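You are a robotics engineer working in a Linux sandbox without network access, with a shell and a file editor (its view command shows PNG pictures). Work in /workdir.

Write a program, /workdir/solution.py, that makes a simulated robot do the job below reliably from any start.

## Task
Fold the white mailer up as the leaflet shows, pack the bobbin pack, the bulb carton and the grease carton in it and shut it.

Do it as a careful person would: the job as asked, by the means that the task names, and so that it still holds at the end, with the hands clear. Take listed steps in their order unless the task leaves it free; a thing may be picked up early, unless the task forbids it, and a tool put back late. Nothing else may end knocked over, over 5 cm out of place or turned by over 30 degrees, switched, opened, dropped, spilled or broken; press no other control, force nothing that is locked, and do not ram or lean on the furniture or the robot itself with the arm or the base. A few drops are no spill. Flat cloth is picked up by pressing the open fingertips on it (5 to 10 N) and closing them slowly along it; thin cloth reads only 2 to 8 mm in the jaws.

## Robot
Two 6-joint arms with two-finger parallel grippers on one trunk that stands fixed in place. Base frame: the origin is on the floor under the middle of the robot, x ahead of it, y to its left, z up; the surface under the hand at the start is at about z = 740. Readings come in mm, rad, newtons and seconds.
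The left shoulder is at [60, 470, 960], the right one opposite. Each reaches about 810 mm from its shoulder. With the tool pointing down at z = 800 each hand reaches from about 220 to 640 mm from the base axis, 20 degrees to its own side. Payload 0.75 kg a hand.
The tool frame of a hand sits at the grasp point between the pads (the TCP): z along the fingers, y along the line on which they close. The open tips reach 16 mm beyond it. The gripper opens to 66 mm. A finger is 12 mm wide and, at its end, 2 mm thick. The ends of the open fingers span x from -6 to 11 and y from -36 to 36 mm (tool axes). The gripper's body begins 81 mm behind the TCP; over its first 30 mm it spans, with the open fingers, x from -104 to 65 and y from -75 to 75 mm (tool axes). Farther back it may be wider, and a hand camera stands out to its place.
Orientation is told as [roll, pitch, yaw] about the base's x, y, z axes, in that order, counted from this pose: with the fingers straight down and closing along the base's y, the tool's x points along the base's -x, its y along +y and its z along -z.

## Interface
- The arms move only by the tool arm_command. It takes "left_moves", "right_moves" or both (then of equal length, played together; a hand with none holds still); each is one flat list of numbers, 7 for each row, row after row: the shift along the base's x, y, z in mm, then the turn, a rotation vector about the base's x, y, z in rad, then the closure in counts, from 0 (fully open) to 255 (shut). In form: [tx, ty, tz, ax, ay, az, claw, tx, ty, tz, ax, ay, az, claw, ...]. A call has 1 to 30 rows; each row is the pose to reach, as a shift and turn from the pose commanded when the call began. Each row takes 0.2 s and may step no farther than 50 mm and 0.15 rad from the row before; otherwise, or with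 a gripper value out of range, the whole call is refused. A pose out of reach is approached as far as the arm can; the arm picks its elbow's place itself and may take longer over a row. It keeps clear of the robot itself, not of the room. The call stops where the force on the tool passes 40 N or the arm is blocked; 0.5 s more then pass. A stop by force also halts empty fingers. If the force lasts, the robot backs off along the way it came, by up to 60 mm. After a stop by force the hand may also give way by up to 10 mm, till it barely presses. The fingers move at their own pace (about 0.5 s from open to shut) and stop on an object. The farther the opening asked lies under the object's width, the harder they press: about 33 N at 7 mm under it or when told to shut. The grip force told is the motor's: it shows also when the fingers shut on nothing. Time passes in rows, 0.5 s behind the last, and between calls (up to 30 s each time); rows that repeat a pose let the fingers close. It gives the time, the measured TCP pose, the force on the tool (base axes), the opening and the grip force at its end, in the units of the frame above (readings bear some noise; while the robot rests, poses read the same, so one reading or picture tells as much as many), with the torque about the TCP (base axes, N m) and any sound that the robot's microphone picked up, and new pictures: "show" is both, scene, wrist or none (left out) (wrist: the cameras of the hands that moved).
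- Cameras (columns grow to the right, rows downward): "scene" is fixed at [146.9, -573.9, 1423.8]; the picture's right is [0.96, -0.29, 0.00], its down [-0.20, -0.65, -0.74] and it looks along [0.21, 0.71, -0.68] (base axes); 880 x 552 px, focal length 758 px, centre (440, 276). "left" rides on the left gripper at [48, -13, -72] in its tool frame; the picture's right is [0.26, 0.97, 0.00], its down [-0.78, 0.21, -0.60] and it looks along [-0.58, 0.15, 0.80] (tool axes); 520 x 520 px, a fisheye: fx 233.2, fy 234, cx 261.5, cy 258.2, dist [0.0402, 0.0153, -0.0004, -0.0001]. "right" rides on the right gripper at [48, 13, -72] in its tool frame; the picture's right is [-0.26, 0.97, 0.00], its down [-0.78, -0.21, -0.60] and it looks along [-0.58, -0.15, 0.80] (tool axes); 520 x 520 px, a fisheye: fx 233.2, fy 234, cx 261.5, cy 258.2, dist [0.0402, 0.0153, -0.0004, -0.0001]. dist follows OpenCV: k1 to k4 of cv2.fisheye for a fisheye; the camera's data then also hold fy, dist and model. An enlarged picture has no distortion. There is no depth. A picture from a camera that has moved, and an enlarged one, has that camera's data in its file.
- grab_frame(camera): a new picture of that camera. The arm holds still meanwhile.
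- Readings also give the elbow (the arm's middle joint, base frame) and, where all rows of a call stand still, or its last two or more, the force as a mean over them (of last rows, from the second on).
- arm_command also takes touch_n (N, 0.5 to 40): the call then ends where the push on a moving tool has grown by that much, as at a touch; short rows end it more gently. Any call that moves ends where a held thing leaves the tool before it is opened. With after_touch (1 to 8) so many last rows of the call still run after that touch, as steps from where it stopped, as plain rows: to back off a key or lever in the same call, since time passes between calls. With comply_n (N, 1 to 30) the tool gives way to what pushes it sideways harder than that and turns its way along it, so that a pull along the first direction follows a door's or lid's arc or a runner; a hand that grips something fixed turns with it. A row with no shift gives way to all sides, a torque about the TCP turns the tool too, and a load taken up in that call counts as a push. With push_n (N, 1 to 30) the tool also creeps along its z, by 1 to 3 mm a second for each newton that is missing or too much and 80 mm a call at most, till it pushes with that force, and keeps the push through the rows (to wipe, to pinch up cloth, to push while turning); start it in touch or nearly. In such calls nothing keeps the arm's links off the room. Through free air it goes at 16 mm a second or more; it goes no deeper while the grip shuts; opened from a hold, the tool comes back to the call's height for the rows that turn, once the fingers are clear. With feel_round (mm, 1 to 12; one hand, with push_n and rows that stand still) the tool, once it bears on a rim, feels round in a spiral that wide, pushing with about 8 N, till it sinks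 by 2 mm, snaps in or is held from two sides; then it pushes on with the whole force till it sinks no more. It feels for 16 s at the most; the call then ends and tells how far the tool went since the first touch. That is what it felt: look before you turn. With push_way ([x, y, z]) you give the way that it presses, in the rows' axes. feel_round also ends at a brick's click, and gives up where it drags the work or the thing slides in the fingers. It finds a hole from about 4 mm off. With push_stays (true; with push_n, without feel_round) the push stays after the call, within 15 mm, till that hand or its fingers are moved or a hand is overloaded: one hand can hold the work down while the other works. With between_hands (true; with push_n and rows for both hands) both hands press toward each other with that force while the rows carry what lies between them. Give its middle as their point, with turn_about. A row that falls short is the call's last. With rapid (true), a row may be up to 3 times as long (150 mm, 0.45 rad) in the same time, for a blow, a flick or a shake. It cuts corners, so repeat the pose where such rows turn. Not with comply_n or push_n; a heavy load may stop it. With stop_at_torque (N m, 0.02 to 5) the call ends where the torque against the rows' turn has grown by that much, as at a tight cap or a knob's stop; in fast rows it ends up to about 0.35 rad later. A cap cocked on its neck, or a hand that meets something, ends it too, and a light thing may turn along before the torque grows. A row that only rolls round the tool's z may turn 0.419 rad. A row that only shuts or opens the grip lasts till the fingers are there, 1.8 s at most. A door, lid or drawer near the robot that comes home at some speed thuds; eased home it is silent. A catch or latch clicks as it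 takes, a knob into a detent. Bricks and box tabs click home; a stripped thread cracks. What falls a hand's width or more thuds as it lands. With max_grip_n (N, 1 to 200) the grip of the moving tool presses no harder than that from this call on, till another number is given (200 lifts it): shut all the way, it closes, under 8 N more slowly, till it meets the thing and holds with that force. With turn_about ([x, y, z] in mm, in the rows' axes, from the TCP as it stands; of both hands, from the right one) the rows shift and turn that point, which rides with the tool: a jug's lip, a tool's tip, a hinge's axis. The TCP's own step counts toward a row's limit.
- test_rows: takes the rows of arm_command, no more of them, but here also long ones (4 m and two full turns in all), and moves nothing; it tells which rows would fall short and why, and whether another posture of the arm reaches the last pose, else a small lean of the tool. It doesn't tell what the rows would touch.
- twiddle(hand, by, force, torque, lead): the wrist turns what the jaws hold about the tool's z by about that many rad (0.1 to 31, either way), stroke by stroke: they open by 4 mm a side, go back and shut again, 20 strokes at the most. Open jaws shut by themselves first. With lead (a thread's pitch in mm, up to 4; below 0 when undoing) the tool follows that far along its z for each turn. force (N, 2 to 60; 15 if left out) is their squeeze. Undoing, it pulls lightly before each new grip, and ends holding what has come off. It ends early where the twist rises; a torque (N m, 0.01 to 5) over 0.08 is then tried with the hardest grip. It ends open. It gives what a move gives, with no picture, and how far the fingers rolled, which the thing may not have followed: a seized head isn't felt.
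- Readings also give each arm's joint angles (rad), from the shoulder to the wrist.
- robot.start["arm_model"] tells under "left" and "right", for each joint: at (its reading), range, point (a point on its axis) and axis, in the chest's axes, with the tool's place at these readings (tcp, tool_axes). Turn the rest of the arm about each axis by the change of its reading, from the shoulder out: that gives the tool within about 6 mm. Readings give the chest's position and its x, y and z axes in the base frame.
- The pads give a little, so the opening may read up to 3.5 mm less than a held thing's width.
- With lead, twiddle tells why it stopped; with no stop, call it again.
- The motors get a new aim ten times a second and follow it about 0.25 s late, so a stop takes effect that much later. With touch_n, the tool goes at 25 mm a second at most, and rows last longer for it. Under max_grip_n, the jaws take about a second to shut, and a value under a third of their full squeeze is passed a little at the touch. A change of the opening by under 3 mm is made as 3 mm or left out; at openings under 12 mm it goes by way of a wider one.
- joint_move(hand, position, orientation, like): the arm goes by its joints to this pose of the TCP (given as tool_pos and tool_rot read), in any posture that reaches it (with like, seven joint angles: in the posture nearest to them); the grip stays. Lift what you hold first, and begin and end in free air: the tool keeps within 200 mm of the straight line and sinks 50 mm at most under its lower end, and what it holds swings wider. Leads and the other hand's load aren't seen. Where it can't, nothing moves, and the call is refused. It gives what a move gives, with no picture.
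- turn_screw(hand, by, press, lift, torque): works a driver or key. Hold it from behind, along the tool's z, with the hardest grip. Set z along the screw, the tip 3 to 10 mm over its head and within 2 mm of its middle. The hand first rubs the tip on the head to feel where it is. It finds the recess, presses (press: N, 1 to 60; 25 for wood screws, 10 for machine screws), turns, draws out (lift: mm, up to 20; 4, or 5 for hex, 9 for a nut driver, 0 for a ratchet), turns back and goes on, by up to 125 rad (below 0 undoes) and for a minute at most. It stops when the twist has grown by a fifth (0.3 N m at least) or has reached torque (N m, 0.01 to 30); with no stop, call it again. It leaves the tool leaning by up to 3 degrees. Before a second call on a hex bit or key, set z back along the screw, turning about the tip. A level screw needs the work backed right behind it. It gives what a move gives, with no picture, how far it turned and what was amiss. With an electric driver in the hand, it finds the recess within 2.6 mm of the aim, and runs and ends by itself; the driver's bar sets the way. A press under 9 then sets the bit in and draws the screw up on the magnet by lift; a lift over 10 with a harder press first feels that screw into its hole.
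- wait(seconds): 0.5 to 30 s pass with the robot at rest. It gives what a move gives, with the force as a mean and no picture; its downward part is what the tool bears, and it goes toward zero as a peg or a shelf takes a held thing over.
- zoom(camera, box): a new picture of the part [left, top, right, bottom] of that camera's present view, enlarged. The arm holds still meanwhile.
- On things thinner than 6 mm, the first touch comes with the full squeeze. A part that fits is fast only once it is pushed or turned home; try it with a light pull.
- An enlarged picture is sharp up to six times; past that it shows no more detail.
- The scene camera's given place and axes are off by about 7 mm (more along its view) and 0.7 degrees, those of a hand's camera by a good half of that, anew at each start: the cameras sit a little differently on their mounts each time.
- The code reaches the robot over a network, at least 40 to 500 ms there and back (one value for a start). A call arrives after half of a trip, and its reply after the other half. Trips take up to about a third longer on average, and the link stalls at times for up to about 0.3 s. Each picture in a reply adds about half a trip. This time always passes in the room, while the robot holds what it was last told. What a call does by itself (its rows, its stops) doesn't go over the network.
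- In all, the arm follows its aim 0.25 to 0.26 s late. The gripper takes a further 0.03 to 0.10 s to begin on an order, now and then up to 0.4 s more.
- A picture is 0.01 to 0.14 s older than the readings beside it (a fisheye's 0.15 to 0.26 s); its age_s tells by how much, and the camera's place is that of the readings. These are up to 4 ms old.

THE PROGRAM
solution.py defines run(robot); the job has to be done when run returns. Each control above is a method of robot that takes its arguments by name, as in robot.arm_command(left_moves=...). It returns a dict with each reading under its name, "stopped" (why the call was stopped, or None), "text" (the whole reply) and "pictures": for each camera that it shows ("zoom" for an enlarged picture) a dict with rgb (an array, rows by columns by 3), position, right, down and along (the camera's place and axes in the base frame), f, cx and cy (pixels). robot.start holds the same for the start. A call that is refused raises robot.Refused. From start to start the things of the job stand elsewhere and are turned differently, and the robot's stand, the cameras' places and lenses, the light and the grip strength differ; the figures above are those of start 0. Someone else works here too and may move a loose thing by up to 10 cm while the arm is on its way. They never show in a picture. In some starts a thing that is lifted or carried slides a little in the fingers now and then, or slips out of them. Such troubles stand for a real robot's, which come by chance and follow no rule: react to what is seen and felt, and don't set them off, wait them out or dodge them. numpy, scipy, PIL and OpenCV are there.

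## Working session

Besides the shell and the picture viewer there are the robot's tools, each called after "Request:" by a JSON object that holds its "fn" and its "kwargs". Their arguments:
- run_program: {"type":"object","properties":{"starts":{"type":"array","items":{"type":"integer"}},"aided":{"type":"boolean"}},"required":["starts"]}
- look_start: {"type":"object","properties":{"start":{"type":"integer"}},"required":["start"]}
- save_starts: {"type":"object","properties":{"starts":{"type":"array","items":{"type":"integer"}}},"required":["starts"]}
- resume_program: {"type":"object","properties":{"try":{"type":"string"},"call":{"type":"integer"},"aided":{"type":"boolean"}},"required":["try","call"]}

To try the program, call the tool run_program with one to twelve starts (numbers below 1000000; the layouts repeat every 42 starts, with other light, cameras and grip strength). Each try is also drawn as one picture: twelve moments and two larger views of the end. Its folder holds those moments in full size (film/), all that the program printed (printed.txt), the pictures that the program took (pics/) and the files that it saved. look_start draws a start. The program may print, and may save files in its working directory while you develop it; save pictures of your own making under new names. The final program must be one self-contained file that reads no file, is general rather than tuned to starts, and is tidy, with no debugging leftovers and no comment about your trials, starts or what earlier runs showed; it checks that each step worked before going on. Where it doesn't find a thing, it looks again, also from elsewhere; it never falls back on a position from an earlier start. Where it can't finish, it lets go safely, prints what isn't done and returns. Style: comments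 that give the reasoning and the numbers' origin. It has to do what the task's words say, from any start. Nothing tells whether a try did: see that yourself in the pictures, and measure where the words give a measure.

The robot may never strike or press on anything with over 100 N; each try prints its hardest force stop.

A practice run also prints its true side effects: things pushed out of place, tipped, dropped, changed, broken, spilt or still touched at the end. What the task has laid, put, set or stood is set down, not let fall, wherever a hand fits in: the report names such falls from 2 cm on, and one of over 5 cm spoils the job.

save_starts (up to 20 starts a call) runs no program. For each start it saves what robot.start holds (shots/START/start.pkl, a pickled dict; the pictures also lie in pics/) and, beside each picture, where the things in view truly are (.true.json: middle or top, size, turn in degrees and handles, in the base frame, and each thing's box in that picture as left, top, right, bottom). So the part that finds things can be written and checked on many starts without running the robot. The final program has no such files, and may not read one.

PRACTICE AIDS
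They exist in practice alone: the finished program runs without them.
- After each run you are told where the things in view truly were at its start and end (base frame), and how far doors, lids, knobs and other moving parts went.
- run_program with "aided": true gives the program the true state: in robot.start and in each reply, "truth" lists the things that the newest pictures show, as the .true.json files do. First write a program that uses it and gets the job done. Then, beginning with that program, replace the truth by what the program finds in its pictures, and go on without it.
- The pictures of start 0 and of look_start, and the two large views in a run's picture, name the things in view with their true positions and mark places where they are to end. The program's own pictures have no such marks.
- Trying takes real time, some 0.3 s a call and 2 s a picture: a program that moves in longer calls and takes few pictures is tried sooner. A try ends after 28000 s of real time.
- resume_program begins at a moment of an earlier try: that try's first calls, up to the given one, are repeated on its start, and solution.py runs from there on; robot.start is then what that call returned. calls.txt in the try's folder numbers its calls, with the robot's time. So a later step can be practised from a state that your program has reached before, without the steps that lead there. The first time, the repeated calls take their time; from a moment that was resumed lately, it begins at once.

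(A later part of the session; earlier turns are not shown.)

```bash
cd /workdir && ls && cat c.sh && wc -l src/*.py && cat src/p6_hands.py
```

```text
b.sh
c.sh
dev
lf.sh
lg.sh
pics
runs
shots
solution.py
src
start0
tmp
#!/bin/bash
cd /workdir; cat src/p[0-9]_*.py "$@" > solution.py; python3 -c "import ast;ast.parse(open('solution.py').read())"; date +%T
   373 src/p1_core.py
   125 src/p2_mailer.py
   277 src/p3_vision.py
   162 src/p4_room.py
   251 src/p5_cell.py
   387 src/p6_hands.py
   659 src/p7_job.py
    17 src/p8_run.py
  2251 total


# ---------------------------------------------------------------- handling the mailer and the cartons

def posed(row, side=RIGHT):
    """A goal from (x, y, z, azimuth, lean, camera, gap), which are given for the mailer's right side."""
    x, y, z, azimuth, lean, camera, gap = row
    if side == LEFT:
        x, azimuth, camera = -x, 180 - azimuth, 180 - camera
    return vec(x, y, z), leaning(azimuth, lean, camera), gap


def backed(goal, distance):
    """The goal drawn back along its fingers."""
    return goal[0] - distance * goal[1][:, 2], goal[1], goal[2]


def raised(goal, height):
    return goal[0] + height * Z, goal[1], goal[2]


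def across(rot, toward):
    """The fingers' closing line, signed to point toward a side."""
    return rot[:, 1] * np.sign(rot[:, 1] @ toward)


def spoke(angle):
    """The way a wall on the back crease points when it is folded so far."""
    return vec(0, cos(angle), sin(angle))


HANDLE = (32, -57, 39, -2, 35, 180, 30)        # the pinch on the front wall
PACKING_LEAN = 17
GRIP = 20
BITE = 10
GRASPS = [(lean, end, camera) for end in (1, -1) for lean, camera in ((PACKING_LEAN, 1), (PACKING_LEAN, -1), (32, -1), (45, -1))]
HANDY_SPOT = vec(400, -130)
SITE_TOLERANCE = vec(7, 10, 5)


class Hands(Cell):
    """Ways to watch, hold and move the mailer and the cartons."""

    def __init__(self, robot):
        super().__init__(robot)
        self.pinch = None        # the side whose hand has the front wall, with its place and axes in the mailer's frame
        self.load = None         # the hand that has a carton, the carton's name and the grasp
        self.vouched = None      # a carton whose place the views from above have just confirmed
        self.sure = {}           # folds that the locked walls fix; fitted anew in each picture they would drift

    def see(self, *hands, loose=(), search=0):
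        """Bring the model up to date; `loose` tells by how many degrees creases may be off, `search` the same of the site."""
        views, before = [self.rig.look(hand) for hand in hands], self.box.bent(self.sure)
        fit = locate(views, before, search, search / 2) if search else follow(views, before, loose)
        if not convincing(fit):
            raise Unfinished("the mailer does not look as it should")
        self.box = fit.mailer.bent(self.sure)
        if self.pinch:
            side, tip, rot = self.pinch
            self.pinch = side, self.box.local(before.world(tip)), self.box.rot.T @ before.rot @ rot
        if np.abs((self.box.site - before.site) * (1, 1, 2)).max() > 25 and not search:
            raise Unfinished("the mailer has moved")

    def review(self, loose):
        """Seek the mailer and the cartons afresh from high up."""
        for across in LOOKOUTS:
            views = self.lookout(across, leans=(12,))
            fit = follow(views, locate(views, self.box, 132, 42, loose=loose).mailer, loose)
            if convincing(fit):
                self.box = fit.mailer.bent(self.sure)
                with suppress(Unfinished):       # a carton may be hidden for now
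                    self.find_cartons(list(self.cartons), views)
                return
        raise Unfinished("the mailer is not in sight")

    def get_clear(self):
        """Set down what is held, take the load off and draw both hands back along their fingers."""
        if self.load:
            hand, name, grasp = self.load
            with suppress(Unfinished):
                self.put(*(self.grasp_goal(self.cartons[name], grasp, 0, up) for up in (40, 0.5)))
        if self.pinch:
            with suppress(Unfinished):
                self.let_go()
        self.load = self.pinch = None
        for hand, arm in self.arms.items():
            here = Goal(*arm.pose(), arm.gap)
            gap = min(66, arm.width + 20) if arm.width > arm.gap + 1.2 else arm.gap
            if here.tip[2] < TABLE + 230:
                room = self.gauge(hand)
                ways = [here._replace(tip=here.tip + way, gap=gap) for way in (-60 * here.rot[:, 2], -30 * here.rot[:, 2], 40 * Z)]
                out = max(ways, key=lambda goal: min(0, self.ease(hand, [goal], room)))
                with suppress(Unfinished):
                    self.rig.move(**{hand: [here] + [here._replace(gap=gap)] * 3})
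                    self.rig.move(**{hand: out}, pace=10, max_grip_n=200)

    def require(self, name, angle):
        if self.box.folds[name] < angle:
            raise Unfinished(f"the {title(name)} stands at {self.box.folds[name]:.0f} degrees only")

    def expect(self, folds):
        self.box = self.box.bent(folds)

    def hold(self, hand, spot, rot, force, favour=None):
        """Press the card down with both open fingertips; the torque tells how the two share the load."""
        spot, arm = vec(*spot, CARD - 1), self.arms[hand]
        self.fly(hand, (spot + 12 * Z, rot, 66))
        self.go(hand, (spot, rot, 66), (spot, rot, 66, -force * Z), pace=4, touching=True, max_grip_n=200)
        axis = unit(np.cross(rot[:, 1], Z))
        sense = 0 if favour is None else np.sign(np.cross(favour, Z) @ axis)
        tilt, step, last = 0, 0.8, 0
        for _ in range(8):
            torque = vec(*self.rig.reply[hand + "_torque"]) @ self.box.rot @ axis
            share = torque / max(arm.force[2], 5) / 0.033
            step /= 2 if share * last < 0 else 1
            if abs(share) < 0.45 or (step < 0.5 and share * sense > 0) or step < 0.15:
                break
            last, tilt = share, tilt + step * np.sign(share)
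            self.go(hand, (spot, about(axis, tilt) @ rot, 66, -force * Z), touching=True)
        return about(axis, tilt) @ rot

    def unhold(self, hand, height=30):
        tip, rot = self.arms[hand].pose()
        self.rig.move(**{hand: [Goal(tip + up * Z, rot, self.arms[hand].gap) for up in (8, height)]}, pace=8)

    def route(self, site):
        """Sites on the way to a site, each drawn back as far as it takes to miss the leaflet."""
        sites = np.linspace(self.box.site, site, 3 + int(np.abs((site - self.box.site) / (25, 25, 8)).max()))
        wanted = min(12, self.table.before_leaflet(self.low_outline(self.box)).min())
        for between in sites[1:-1]:
            while self.table.before_leaflet(self.low_outline(self.box.at(between))).min() < wanted:
                between[0] -= 3
        return sites

    @staticmethod
    def low_outline(mailer):
        points = mailer.outline()
        return points[points[:, 2] < TABLE + 30]

    def drag(self, hand, holds, site, force=20):
        """Slide the mailer under two fingertips, which grip card (0.65) better than card grips the table (0.4).

        `holds` are (spot, axes) to choose from. They lie on narrow panels: a wide one cannot be turned on the spot.
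        """
        arm, room = self.arms[hand], self.gauge(hand, ["mailer"])

        def slip(hold):
            """By how much the fingers' way is too short for the turn."""
            stroke = np.linalg.norm(self.box.at(aim).world((*hold[0], 0)) - self.box.world((*hold[0], 0)))
            return max(0, 1.5 * abs(aim[2] - self.box.site[2]) - stroke)

        def worth(hold):
            return min(12, self.ease_along(hand, (vec(*hold[0], 20), hold[1], 66), aim, room)) - 0.2 * slip(hold)

        for _ in range(5):
            miss = np.abs(self.box.site - site) / SITE_TOLERANCE
            if miss.max() < 1:
                return
            aim = vec(*site[:2], self.box.site[2]) if miss[2] < 1 and miss.max() < 3 else site
            spot, rot = max(holds, key=worth)
            self.fly(hand, (vec(*spot, 55), rot, 66))
            self.see(hand)
            sites = self.route(aim)
            sites[:, 1] += min(25, 2 * slip((spot, rot))) * sin(np.linspace(0, 180, len(sites)))
            rot = self.hold(hand, spot, rot, force)
            goal = (self.at(hand) * (1, 1, 0) + (CARD - 1) * Z, rot, 66, -force * Z)
            path = [self.box.at(between).goal(*goal) for between in sites]
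            pulls = [0.4 * force * (b.tip - a.tip) / max(np.linalg.norm(b.tip - a.tip), 5) for a, b in zip(path, path[1:])]
            path = [step._replace(push=step.push + pull) for step, pull in zip(path, pulls[:1] + pulls)]
            self.rig.move(**{hand: path}, pace=8, touching=True)
            last = path[-1]
            for _ in range(4):
                miss = (path[-1].tip - arm.pose()[0]) * (1, 1, 0)
                if np.linalg.norm(miss) < 3:
                    break
                last = last._replace(tip=last.tip + 0.8 * miss)
                self.rig.move(**{hand: last}, pace=8, touching=True)
            self.box = self.box.at(aim)
            self.go(hand, (self.at(hand) * (1, 1, 0) + (CARD - 1) * Z, *goal[1:]), touching=True)
            self.unhold(hand, 50)
            try:
                self.see(hand, search=48)
            except Unfinished:
                self.review({})
        if (np.abs(self.box.site - site) / SITE_TOLERANCE).max() > 2:
            raise Unfinished("the mailer does not slide to where the hands can work on it")

    def ease_along(self, hand, goal, site, room):
        """The room for a hand that rides on the mailer to a site; none if its wrist would have to unwind."""
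        goals = [self.box.at(between).goal(*goal) for between in self.route(site)]
        least = self.ease(hand, goals, room)
        if least > -np.inf and np.abs(np.diff([self.arms[hand].angles(*g[:2]) for g in goals], axis=0)).max() > 1:
            return -np.inf
        return least

    def grab(self, side):
        """Pinch the front wall."""
        hand, opened = hand_of(side), posed(HANDLE, side)
        self.fly(hand, backed(opened, 45))
        self.see(hand)
        self.go(hand, backed(opened, 45), opened, pace=10, max_grip_n=200)
        self.settle(hand, opened)
        self.pinch = side, *opened[:2]
        self.bear(*[self.handle()] * 3)

    def handle(self, gap=0, push=0, roll=0, up=0):
        """A goal for the pinching hand; `roll` tips the mailer about the bottom edge on that hand's side."""
        side, tip, rot = self.pinch
        edge, tipped = vec(side * 83, 0, 0), about(Y, side * roll)
        return edge + tipped @ (tip - edge) + up * Z, tipped @ rot, gap, -push * Z

    def has_card(self, hand):
        """One layer of card reads 2 to 3 mm in the jaws."""
        return 1 < self.arms[hand].width < 6

    def bear(self, *goals, pace=8):
        """Move the pinching hand, and make sure that it still has the wall."""
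        hand = hand_of(self.pinch[0])
        self.go(hand, *goals, pace=pace, touching=True)
        if not self.has_card(hand):
            raise Unfinished("the front wall is not between the fingers")

    def carry(self, site, up=4):
        """Move the pinched mailer to a site, just off the table."""
        self.bear(self.handle(up=up))
        self.box = self.box.at(site)
        self.bear(self.handle(up=up), self.handle(), pace=10)

    def let_go(self):
        hand, shut, opened = hand_of(self.pinch[0]), self.handle(), self.handle(30)
        self.pinch = None
        self.go(hand, shut, pace=8, touching=True)
        self.go(hand, opened, opened, backed(opened, 45), pace=12)

    # A grasp is (lean, end, camera): the hand leans along the carton toward one end, its camera up (1) or down (-1).

    @staticmethod
    def grasp_goal(carton, grasp, gap=0, up=0):
        lean, end, camera = grasp
        way = carton.yaw + 90 * end
        height = carton.floor + carton.size[2] - BITE + up
        return Goal(vec(carton.x, carton.y, height), leaning(way, lean, way + 90 + 90 * camera), gap)

    def grasp_ease(self, hand, carton, grasp, room):
        return self.ease(hand, [self.grasp_goal(carton, grasp, carton.size[0] + 14, up) for up in (0, 25, 70)], room)

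    def sight(self, hand, name):
        """Check a carton's place from close by. False if it has moved; its new place is then known."""
        carton, vouched, self.vouched = self.cartons[name], self.vouched == name, None
        found = fit_carton([self.rig.look(hand)], name, carton.floor)
        if found and found[1] > 0.45:
            self.cartons[name] = found[0]._replace(yaw=carton.yaw + carton.twist(found[0]))
            return carton.matches(found[0])
        if not vouched:          # glare or shade may spoil the near view; views from above that agree will do
            self.find_cartons([name])
            self.vouched = name if carton.matches(self.cartons[name]) else None
        return vouched

    def pick(self, hand, name, grasp):
        """Take a carton up. False if it has moved or did not come along."""
        self.travel(hand, self.grasp_goal(self.cartons[name], grasp, 66, 60))
        if not self.sight(hand, name):
            return False
        carton = self.cartons[name]
        room = self.gauge(hand, [name])
        gap = max((min(66, carton.size[0] + extra) for extra in (26, 20, 14, 10)),
                  key=lambda gap: min(4, self.ease(hand, [self.grasp_goal(carton, grasp, gap)], room)))
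        above, down = (self.grasp_goal(carton, grasp, gap, up) for up in (BITE + 10, 0))
        self.rig.move(**{hand: above}, max_grip_n=GRIP)
        self.rig.settle(within=1.5, **{hand: above})
        self.rig.move(**{hand: down}, pace=8)
        self.rig.move(**{hand: [down._replace(gap=0)] * 5})
        if self.holds(hand, carton):
            self.rig.move(**{hand: self.grasp_goal(carton, grasp, 0, 12)}, pace=6)
        if self.holds(hand, carton):
            self.load = hand, name, grasp
            return True
        self.rig.move(**{hand: [self.here(hand)._replace(gap=gap)] * 2 + [self.grasp_goal(carton, grasp, gap, 60)]})
        return False

    def holds(self, hand, carton):
        return abs(self.arms[hand].width - carton.size[0] + 1) < 4

    def put(self, approach, goal):
        """Bring the held carton over the goal and set it down there. False if it was lost on the way."""
        hand, name, grasp = self.load
        carton, arm = self.cartons[name], self.arms[hand]
        held = self.grasp_goal(carton, grasp)
        self.travel(hand, approach, without=[name], load=(carton.cloud() - held.tip) @ held.rot, pace=18)
        way = unit(approach.tip - goal.tip)
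        near = goal._replace(tip=goal.tip + 18 * way)
        if self.holds(hand, carton):
            self.rig.move(**{hand: near}, pace=10)
        if self.holds(hand, carton):
            self.rig.settle(within=1.5, **{hand: near})
            self.rig.move(**{hand: goal}, pace=6)
        arrived, self.load = self.holds(hand, carton), None
        opened = self.here(hand)._replace(gap=carton.size[0] + 6)
        self.rig.move(**{hand: [opened] * 3 + [approach._replace(gap=opened.gap) if arrived else opened]}, pace=12)
        return arrived

    def places(self, name, free, yaws):
        """Places (x, y, yaw) for a carton that `free` allows, and the room that they leave round it."""
        places = np.array([(x, y, yaw) for x in range(220, 700, 12) for y in range(-340, 340, 12) for yaw in yaws], float)
        rim = np.array([(x, y, 0) for x in (-0.5, 0.5) for y in (-0.5, 0, 0.5)]) * self.cartons[name].size
        rims = np.einsum("nij,kj->nki", Rotation.from_euler("z", places[:, 2:], degrees=True).as_matrix(), rim)
        rims += (places * (1, 1, 0) + TABLE * Z)[:, None]
        others = cKDTree(np.vstack([vec(0, 0, 0), *(c.cloud() for n, c in self.cartons.items() if n != name)]))
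        spare = np.minimum.reduce([self.table.margin(rims) - 8, free(rims), others.query(rims)[0] - 24]).min(1)
        return places[spare > 0], spare[spare > 0]

    def plan_shift(self, name, free, handy, mailer):
        """A call that lifts a carton to a place that `free` allows, if possible to a `handy` one; or None."""
        carton, (places, spare) = self.cartons[name], self.places(name, free, range(0, 360, 15))
        lengthwise = np.column_stack([-sin(places[:, 2]), cos(places[:, 2]), 0 * spare])

        def span(hand, lean, end):
            wrist = places * (1, 1, 0) + (TABLE + 10 + HAND_LENGTH * cos(lean)) * Z + end * HAND_LENGTH * sin(lean) * lengthwise
            return np.linalg.norm(wrist - self.arms[hand].points[1], axis=1)

        later = np.minimum(span("right", PACKING_LEAN, 1), span("right", PACKING_LEAN, -1))
        options = []
        for hand in HANDS:
            room = self.gauge(hand, [name, "partner"], mailer=mailer)
            for grasp in GRASPS:
                ease = self.grasp_ease(hand, carton, grasp, room)
                if ease > -5:
                    worth = 2 * np.minimum(spare, 15) - 0.3 * (later - 560).clip(0, 100) - 0.02 * later
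                    worth += 6 * min(ease, 3) - 0.1 * grasp[0] + 4 * (hand == "right")
                    within = np.flatnonzero(span(hand, *grasp[:2]) < REACH)
                    options += [(worth[k], hand, grasp, room, carton._replace(x=places[k, 0], y=places[k, 1], yaw=places[k, 2]))
                                for k in within[np.argsort(-worth[within])[:120:2]]]
        plan = None
        for _, hand, grasp, room, there in sorted(options, key=lambda option: -option[0]):
            if self.grasp_ease(hand, there, grasp, room) > 2:
                if handy(there):
                    return partial(self.shift, hand, grasp, there)
                plan = plan or partial(self.shift, hand, grasp, there)
        return plan

    def shift(self, hand, grasp, there):
        self.give_way(hand)
        if self.pick(hand, there.name, grasp):
            if self.put(self.grasp_goal(there, grasp, 0, 40), self.grasp_goal(there, grasp, 0, 0.5)):
                self.cartons[there.name] = there
            else:
                self.find_cartons([there.name])

    def top_goal(self, hand, carton, lean, up=0, push=0):
        """Shut fingertips on a carton's top, with the hand leaning toward its shoulder."""
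        tip = vec(carton.x, carton.y, carton.floor + carton.size[2] + up)
        way = np.degrees(np.arctan2(*(self.arms[hand].points[1] - tip)[1::-1]))
        return Goal(tip, leaning(way, lean, way), 0, -push * Z)

    def plan_haul(self, name, mailer):
        """A call that slides a carton, which no hand can lift to a good place, toward the right hand; or None."""
        carton = self.cartons[name]
        others = [other.cloud() for other in self.cartons.values() if other is not carton]
        things = cKDTree(np.vstack([self.low_outline(mailer), *others])[:, :2])
        places, _ = self.places(name, lambda rims: things.query(rims[..., :2])[0] - 16, [carton.yaw])
        start, rim = vec(carton.x, carton.y), carton.cloud()[:, :2]
        gain = np.linalg.norm(start - HANDY_SPOT) - np.linalg.norm(places[:, :2] - HANDY_SPOT, axis=1)
        rooms = {hand: self.gauge(hand, [name, "partner"], mailer=mailer) for hand in HANDS[::-1]}
        ways = [(hand, lean) for lean in (25, 38, 50) for hand, room in rooms.items()
                if self.ease(hand, [self.top_goal(hand, carton, lean, up) for up in (0, 45)], room) > 0]
        for k in np.argsort(-gain)[:(gain > 30).sum():3] if ways else ():
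            steps = np.linspace(start, places[k, :2], 9)[1:]
            if things.query((steps - start)[:, None] + rim)[0].min() < min(8, things.query(rim)[0].min()):
                continue
            for hand, lean in ways:
                goals = [self.top_goal(hand, carton._replace(x=x, y=y), lean) for x, y in steps[::-2]]
                if self.ease(hand, goals, rooms[hand]) > 2:
                    return partial(self.haul, hand, lean, carton._replace(x=places[k, 0], y=places[k, 1]))
        return None

    def haul(self, hand, lean, there):
        self.give_way(hand)
        self.travel(hand, self.top_goal(hand, self.cartons[there.name], lean, 45)._replace(gap=66))
        if not self.sight(hand, there.name):
            return
        carton = self.cartons[there.name]
        behind = 4 * unit((carton.x - there.x, carton.y - there.y, 0))      # so that the pull does not tip it over
        for stop, heights in ((carton, ((25, 0), (6, 0), (0, 0), (0, 12))), (there, ((0, 12), (0, 0), (45, 0)))):
            goals = [self.top_goal(hand, stop, lean, *height) for height in heights]
            self.rig.move(**{hand: [goal._replace(tip=goal.tip + behind) for goal in goals]}, pace=6, touching=True)
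        self.rig.move(**{hand: self.here(hand)._replace(gap=66)})
        self.find_cartons([there.name], [self.rig.look(hand)])
```

```bash
cd /workdir && cat dev/d2.py && cat tmp/dry.py && cat tmp/ed.py
```

```text
import pickle, os, time, sys
np.set_printoptions(precision=1, suppress=True, linewidth=160)
TN={'front':'front wall','back':'back wall','lid':'lid','flap':'tuck flap'}
for _s,_w in((-1,'left'),(1,'right')):
    for _k,_n in (('front ear','front ear'),('back ear','back ear'),('outer','outer wall'),('top','wall top'),('inner','inner wall'),('wing','lid wing')): TN[_k,_s]=_w+' '+_n
def sh(k): return k if isinstance(k,str) else ''.join(w[0] for w in k[0].split())+'LR'[k[1]>0]
class Counted:
    def __init__(s,robot,n): s.r,s.n,s.truth,s.log=robot,n,{},[]; s.note(robot.start)
    def note(s,r):
        for t in r.get('truth') or []:
            o=s.truth.get(t['name']); s.truth[t['name']]=t
            if o and (t['name'] in CARTONS or t['name'] in('white mailer','mailer leaflet')) and hasattr(s,'job'):
                d=vec(*t['centre'])-o['centre']; fr=sys._getframe(1); names=[]
                while fr: names.append(fr.f_code.co_name); fr=fr.f_back
                if np.linalg.norm(d)>14 and not({'drag','carry'}&set(names) and 'mailer' in t['name']) and not({'put','haul'}&set(names) and t['name'] in CARTONS): s.log.append(f"{s.n} JUMP {t['name']} {d} to {t['centre']}")
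    def __getattr__(s,k):
        if k=='job': raise AttributeError(k)
        f=getattr(s.r,k)
        if k in('start','Refused'): return f
        def g(**kw):
            s.n+=1; r=f(**kw); s.note(r)
            if r.get('stopped') or r.get('heard') or 'out of reach' in r['text']: s.log.append(f"{s.n} ! {(r.get('stopped') or '')[:90]} {r.get('heard') or ''} {'reach' if 'out of reach' in r['text'] else ''}")
            if k=='arm_command':
                fr=sys._getframe(1)
                while fr.f_back and fr.f_code.co_name in('move','go','settle','fly','travel','sweep','bear','<listcomp>'): fr=fr.f_back
                J=s.job; hs=[h for h in HANDS if h+'_moves' in kw]; [a.read(r) for a in J.arms.values()]; m=s.truth.get('white mailer')
                s.log.append(f"{s.n} {fr.f_code.co_name} "+' '.join(f"{h[0]}{J.at(h) if J.box else ''} g{J.arms[h].width:.0f} F{np.round(J.arms[h].force@(J.box.rot if J.box else np.eye(3)))}" for h in hs)+(f" {np.round(J.tsite()-J.box.site)} t{m['tilt']} "+J.tf()+J.tc() if m and J.box else ''))
            return r
        return g
class Dev(Job):
    TRUTH=True; gauge_=None
    def tfolds(s): return {k:s.robot.truth['white mailer '+n]['now'] for k,n in TN.items() if 'white mailer '+n in s.robot.truth}
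    def tf(s): return ' '.join(f'{sh(k)}{v:.0f}' for k,v in s.tfolds().items() if abs(v)>1.5)
    def tc(s):
        m=s.robot.truth['white mailer']; M=Mailer(*m['centre'][:2],m['yaw']); o=''; last=s.__dict__.setdefault('lastc',{})
        for n,t in s.robot.truth.items():
            if any(n.endswith(c) for c in CARTONS):
                p=M.local(vec(*t['centre']))
                if abs(p[0])<80 and abs(p[1])<60 and p[2]<40 and len(s.locked)==2 and np.abs(p-last.get(n,0)).max()>2.5: last[n]=p; o+=f" {n.split()[-2][:3].upper()}:{p[0]:.0f}:{p[1]:.0f}:{p[2]:.0f}"
        return o
    def tsite(s):
        t=s.robot.truth['white mailer']; site=vec(*t['centre'][:2],t['yaw'])
        if s.gauge_ is not None:
            a,b=Mailer(*s.gauge_[0]),Mailer(*s.gauge_[1]); site=vec(*b.world(a.local(vec(*site[:2],TABLE)))[:2],site[2]+b.site[2]-a.site[2])
        site[2]+=360*np.round((s.box.site[2]-site[2])/360); return site
    def portray(s,*a):
        super().portray(*a)
        if 'white mailer' in s.robot.truth: s.gauge_=None; s.gauge_=(s.tsite(),s.box.site); print('  cal',s.box.site,s.box.site-s.gauge_[0],round(s.blur,2),[len(m) for _,m in s.sittings])
    def find_cartons(s,names,views=()):
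        super().find_cartons(names,views)
        for n in names:
            t=[v for k,v in s.robot.truth.items() if n in k]; c=s.cartons[n]
            if t: s.robot.log.append(f"{s.robot.n} FIND {n} {vec(c.x,c.y,c.yaw)} err {vec(c.x,c.y)-t[0]['centre'][:2]} local {s.box.local(vec(*t[0]['centre']))}")
    def review(s,loose): return s.watched(super().review,(loose,),{},'review')
    def see(s,*hands,**k): return s.watched(super().see,hands,k,sys._getframe(1).f_code.co_name)
    def watched(s,f,a,k,tag):
        guess=s.box; n0=s.robot.n; look=s.rig.look; V=[]
        def rec(h):
            v=look(h); V.append((h,v.picture,{n:(a.q.copy(),a.width) for n,a in s.arms.items()})); return v
        s.rig.look=rec
        try: return f(*a,**k)
        finally:
            del s.rig.look
            if 'white mailer' in s.robot.truth:
                T=s.tfolds(); ts=s.tsite()
                s.dump.append(dict(tag=tag,n=n0,V=V,cal={h:(a.offsets,a.mount,a.white) for h,a in s.arms.items()},guess=(guess.site,guess.folds),k=k,true=(ts,T)))
                s.robot.log.append(f"{n0} SEE {tag} err {s.box.site-ts} "+' '.join(f'{sh(n)}{s.box.folds[n]:.0f}/{v:.0f}' for n,v in T.items() if abs(s.box.folds[n]-v)>4))
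                if s.TRUTH: s.box=Mailer(*ts,{**guess.folds,**T})
def stages(robot,first=0,last=99,resume=None,truth=False,extra=None):
    J=Dev.__new__(Dev)
    if resume:
        d=pickle.load(open(resume,'rb')); robot=Counted(robot,d.pop('n')); robot.truth={**d.pop('truth'),**robot.truth}; J.rig=Rig.__new__(Rig); J.rig.robot=J.robot=robot; J.rig.reply=robot.start; J.rig.clicks=0; J.arms=J.rig.arms={}; J.locked=[]; J.sure={}; J.vouched=None; J.laid_out=True; J.pinch=J.load=None
        for n,v in d.pop('arms').items(): J.arms[n]=Arm.__new__(Arm); J.arms[n].white={'left':vec(230,236,230),'right':vec(240,234,221)}[n]; J.arms[n].__dict__.update(v)
        b=d.pop('box'); J.box=Mailer(*b[0],b[1]); J.table=Table.__new__(Table); J.table.__dict__.update(d.pop('table')); J.cartons={n:Carton(*c) for n,c in d.pop('cartons').items()}; st=d.pop('start'); J.sittings=[(J.box,[])]; J.__dict__.update(d)
    else: robot=Counted(robot,0); J.__init__(robot); st=robot.start
    robot.job=J; J.dump=[]; J.TRUTH=truth; st={k:v for k,v in st.items()}; out=[]
    global print
    import builtins
    def print(*a):
        robot.log.append(f"{robot.n} PRINT "+' '.join(map(str,a))); builtins.print(robot.n,*a)
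    try:
        if extra: extra(J)
        for k,(name,step,creases) in list(enumerate(J.steps()))[first:last]:
            robot.log.append(f'{robot.n} == {k} {name}')
            J.insist(*step,loose=creases)
            d={k:v for k,v in J.__dict__.items() if k not in('rig','robot','arms','box','table','cartons','sittings','dump','TRUTH','fit')}
            pickle.dump(dict(d,n=robot.n,truth=robot.truth,start=st,arms={n:dict(a.__dict__) for n,a in J.arms.items()},box=(J.box.site,J.box.folds),table=J.table.__dict__,cartons={n:tuple(c) for n,c in J.cartons.items()}),open(f'{k+1}.pkl','wb'))
            out.append(f'{k+1}:{robot.n}')
        if last>16:
            for hand in HANDS: J.withdraw(hand)
    except Unfinished as e: print('UNFINISHED',e)
    finally:
        print(' '.join(out),J.tf())
        pickle.dump((st,J.dump),open('sees.pkl','wb')); open('log.txt','w').write('\n'.join(robot.log))
"""Kinematic dry run of the whole job: margins to joint limits, span, room."""
from lib2 import *
import collections
LIM=dict(lim=10,span=8,q5=16,room=-3)
class Dry(Job):
    def __init__(s,n,seed,noise=1):
        super().__init__(FakeRobot(n)); s.r=r=np.random.default_rng(seed); s.noise=noise; s.rec=collections.defaultdict(lambda:dict()); s.robot.wait=lambda **k:None; s.calls=0; s.acts=[]; s.info={}
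        T=things(n); t=T['white mailer']; s.box=Mailer(*t['centre'][:2],t['yaw']); s.T=T
        for a in s.arms.values(): a.offsets=np.radians(r.normal(size=6)*(1,.6,.6,2,2,2))*noise
        s.rig.move=s.move; s.rig.settle=lambda **k:None; s.rig.reply={h+'_torque':[0,0,0] for h in HANDS}; s.rig.look=lambda h:None; s.watch=True
    def move(s,pace=28,touching=False,**o):
        paths={h:(o[h] if isinstance(o[h],list) else [o[h]]) for h in HANDS if h in o}
        fr=sys._getframe(1)
        while fr.f_code.co_name in('move','go','settle','fly','travel','sweep','bear','<listcomp>','unhold'): fr=fr.f_back
        tag=s.tag+':'+fr.f_code.co_name; free=sys._getframe(1).f_code.co_name=='travel'
        plans=s.rig.plan(paths,pace,touching); s.calls+=1
        for h,steps in plans.items():
            a=s.arms[h]; room=s.gauge(h,['mailer',*s.cartons]) if s.watch else None
            for q,gap,push in steps[::-3]:
                m=dict(lim=np.degrees(min((q-a.limits[:,0]).min(),(a.limits[:,1]-q).min())),span=600-a.span(q))
                if not free: m['q5']=np.degrees(q[4])
                if room: m['room']=room(q,gap)
                R=s.rec[tag+':'+h[0]]
                for k,v in m.items():
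                    if v<R.get(k,1e9):
                        R[k]=v
                        if v<LIM[k]: s.info[tag+':'+h[0],k]=f"q{np.degrees(q).round()}@{s.box.local(a.pose(q)[0]).round()} {s.box.site.round()}"+(why(s,h,Goal(*a.pose(q),gap),1,['mailer',*s.cartons]) if k=='room' else '')
            a.q=a.aim=steps[-1][0]; a.gap=steps[-1][1]; a.width=max(a.gap,2.5); a.push=steps[-1][2]
        if fr.f_code.co_name=='lock_wall': s.rig.clicks+=2
        return True
    def see(s,*h,loose=(),search=0):
        b=s.box; s.box=b.at(b.site+s.r.normal(size=3)*(1.2,1.2,.6)*s.noise).bent({k:b.folds[k]+s.r.normal()*3*s.noise for k in loose})
        if s.pinch: side,tip,rot=s.pinch; s.pinch=side,s.box.local(b.world(tip)),s.box.rot.T@b.rot@rot
    def portray(s,count=7): pass
    def holds(s,h,c): return True
    def find_cartons(s,names,views=()):
        for n in names if len(names)==1 else (): s.cartons[n]=s.cartons[n]._replace(x=s.last[0],y=s.last[1])
    def haul(s,h,l,there): s.last=(there.x,there.y); s.acts.append(f'{s.tag}H{h[0]}-{there.name[:3]}'); return super().haul(h,l,there)
    def shift(s,h,g,there): s.acts.append(f'{s.tag}S{h[0]}-{there.name[:3]}'); return super().shift(h,g,there)
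    def carry(s,site,up=4):
        if 9<int(s.tag)<13: s.acts.append(f'{s.tag}C{site[1]:.0f}')
        return super().carry(site,up)
    def put(s,a,g): s.last=g.tip; return super().put(a,g)
    def survey(s):
        import lay; s.table=lay.table(s.n); s.cartons=lay.cartons(s.n); s.lookout()
    def go_all(s,last=99):
        global fit_carton
        import lib2; lib2.fit_carton=lambda v,name,floor=740:(s.cartons[name],1)
        for k,(name,step,cr) in list(enumerate(s.steps()))[:last]:
            s.tag=str(k); step[0](*step[1:])
def dry(n,seed,last=99,noise=1):
    J=Dry(n,seed,noise); J.n=n; err=''
    try: J.go_all(last)
    except Unfinished as e: err=f'{J.tag}: {e}'
    return J,err
if __name__=='__main__':
    verbose='-v' in sys.argv
    for n in map(int,[a for a in sys.argv[1:] if a!='-v']):
        t0=time.time(); J,err=dry(n,n)
        print(n,J.calls,f'{time.time()-t0:.0f}s',err,'|',' '.join(('\n   ' if verbose else '')+f"{t} {k}{v:.0f}"+(' '+J.info[t,k].replace('. ',' ').replace('  ',' ') if verbose else '') for t,m in J.rec.items() for k,v in m.items() if v<LIM[k] and 'nip_wing' not in t),flush=True)
def sub(fn,a,b,n=1):
    s=open(fn).read(); assert s.count(a)>=1,(fn,a)
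    if n==1: assert s.count(a)==1,(fn,a,s.count(a))
    open(fn,'w').write(s.replace(a,b))
def between(fn,a,b,new):
    s=open(fn).read(); assert s.count(a)==1,(fn,a,s.count(a)); i=s.index(a); k=s.index(b,i+1) if b else len(s)
    open(fn,'w').write(s[:i]+new+s[k:])
p1,p2,p3,p4,p5,p6,p7=['/workdir/src/'+n for n in('p1_core.py','p2_mailer.py','p3_vision.py','p4_room.py','p5_cell.py','p6_hands.py','p7_job.py')]
```

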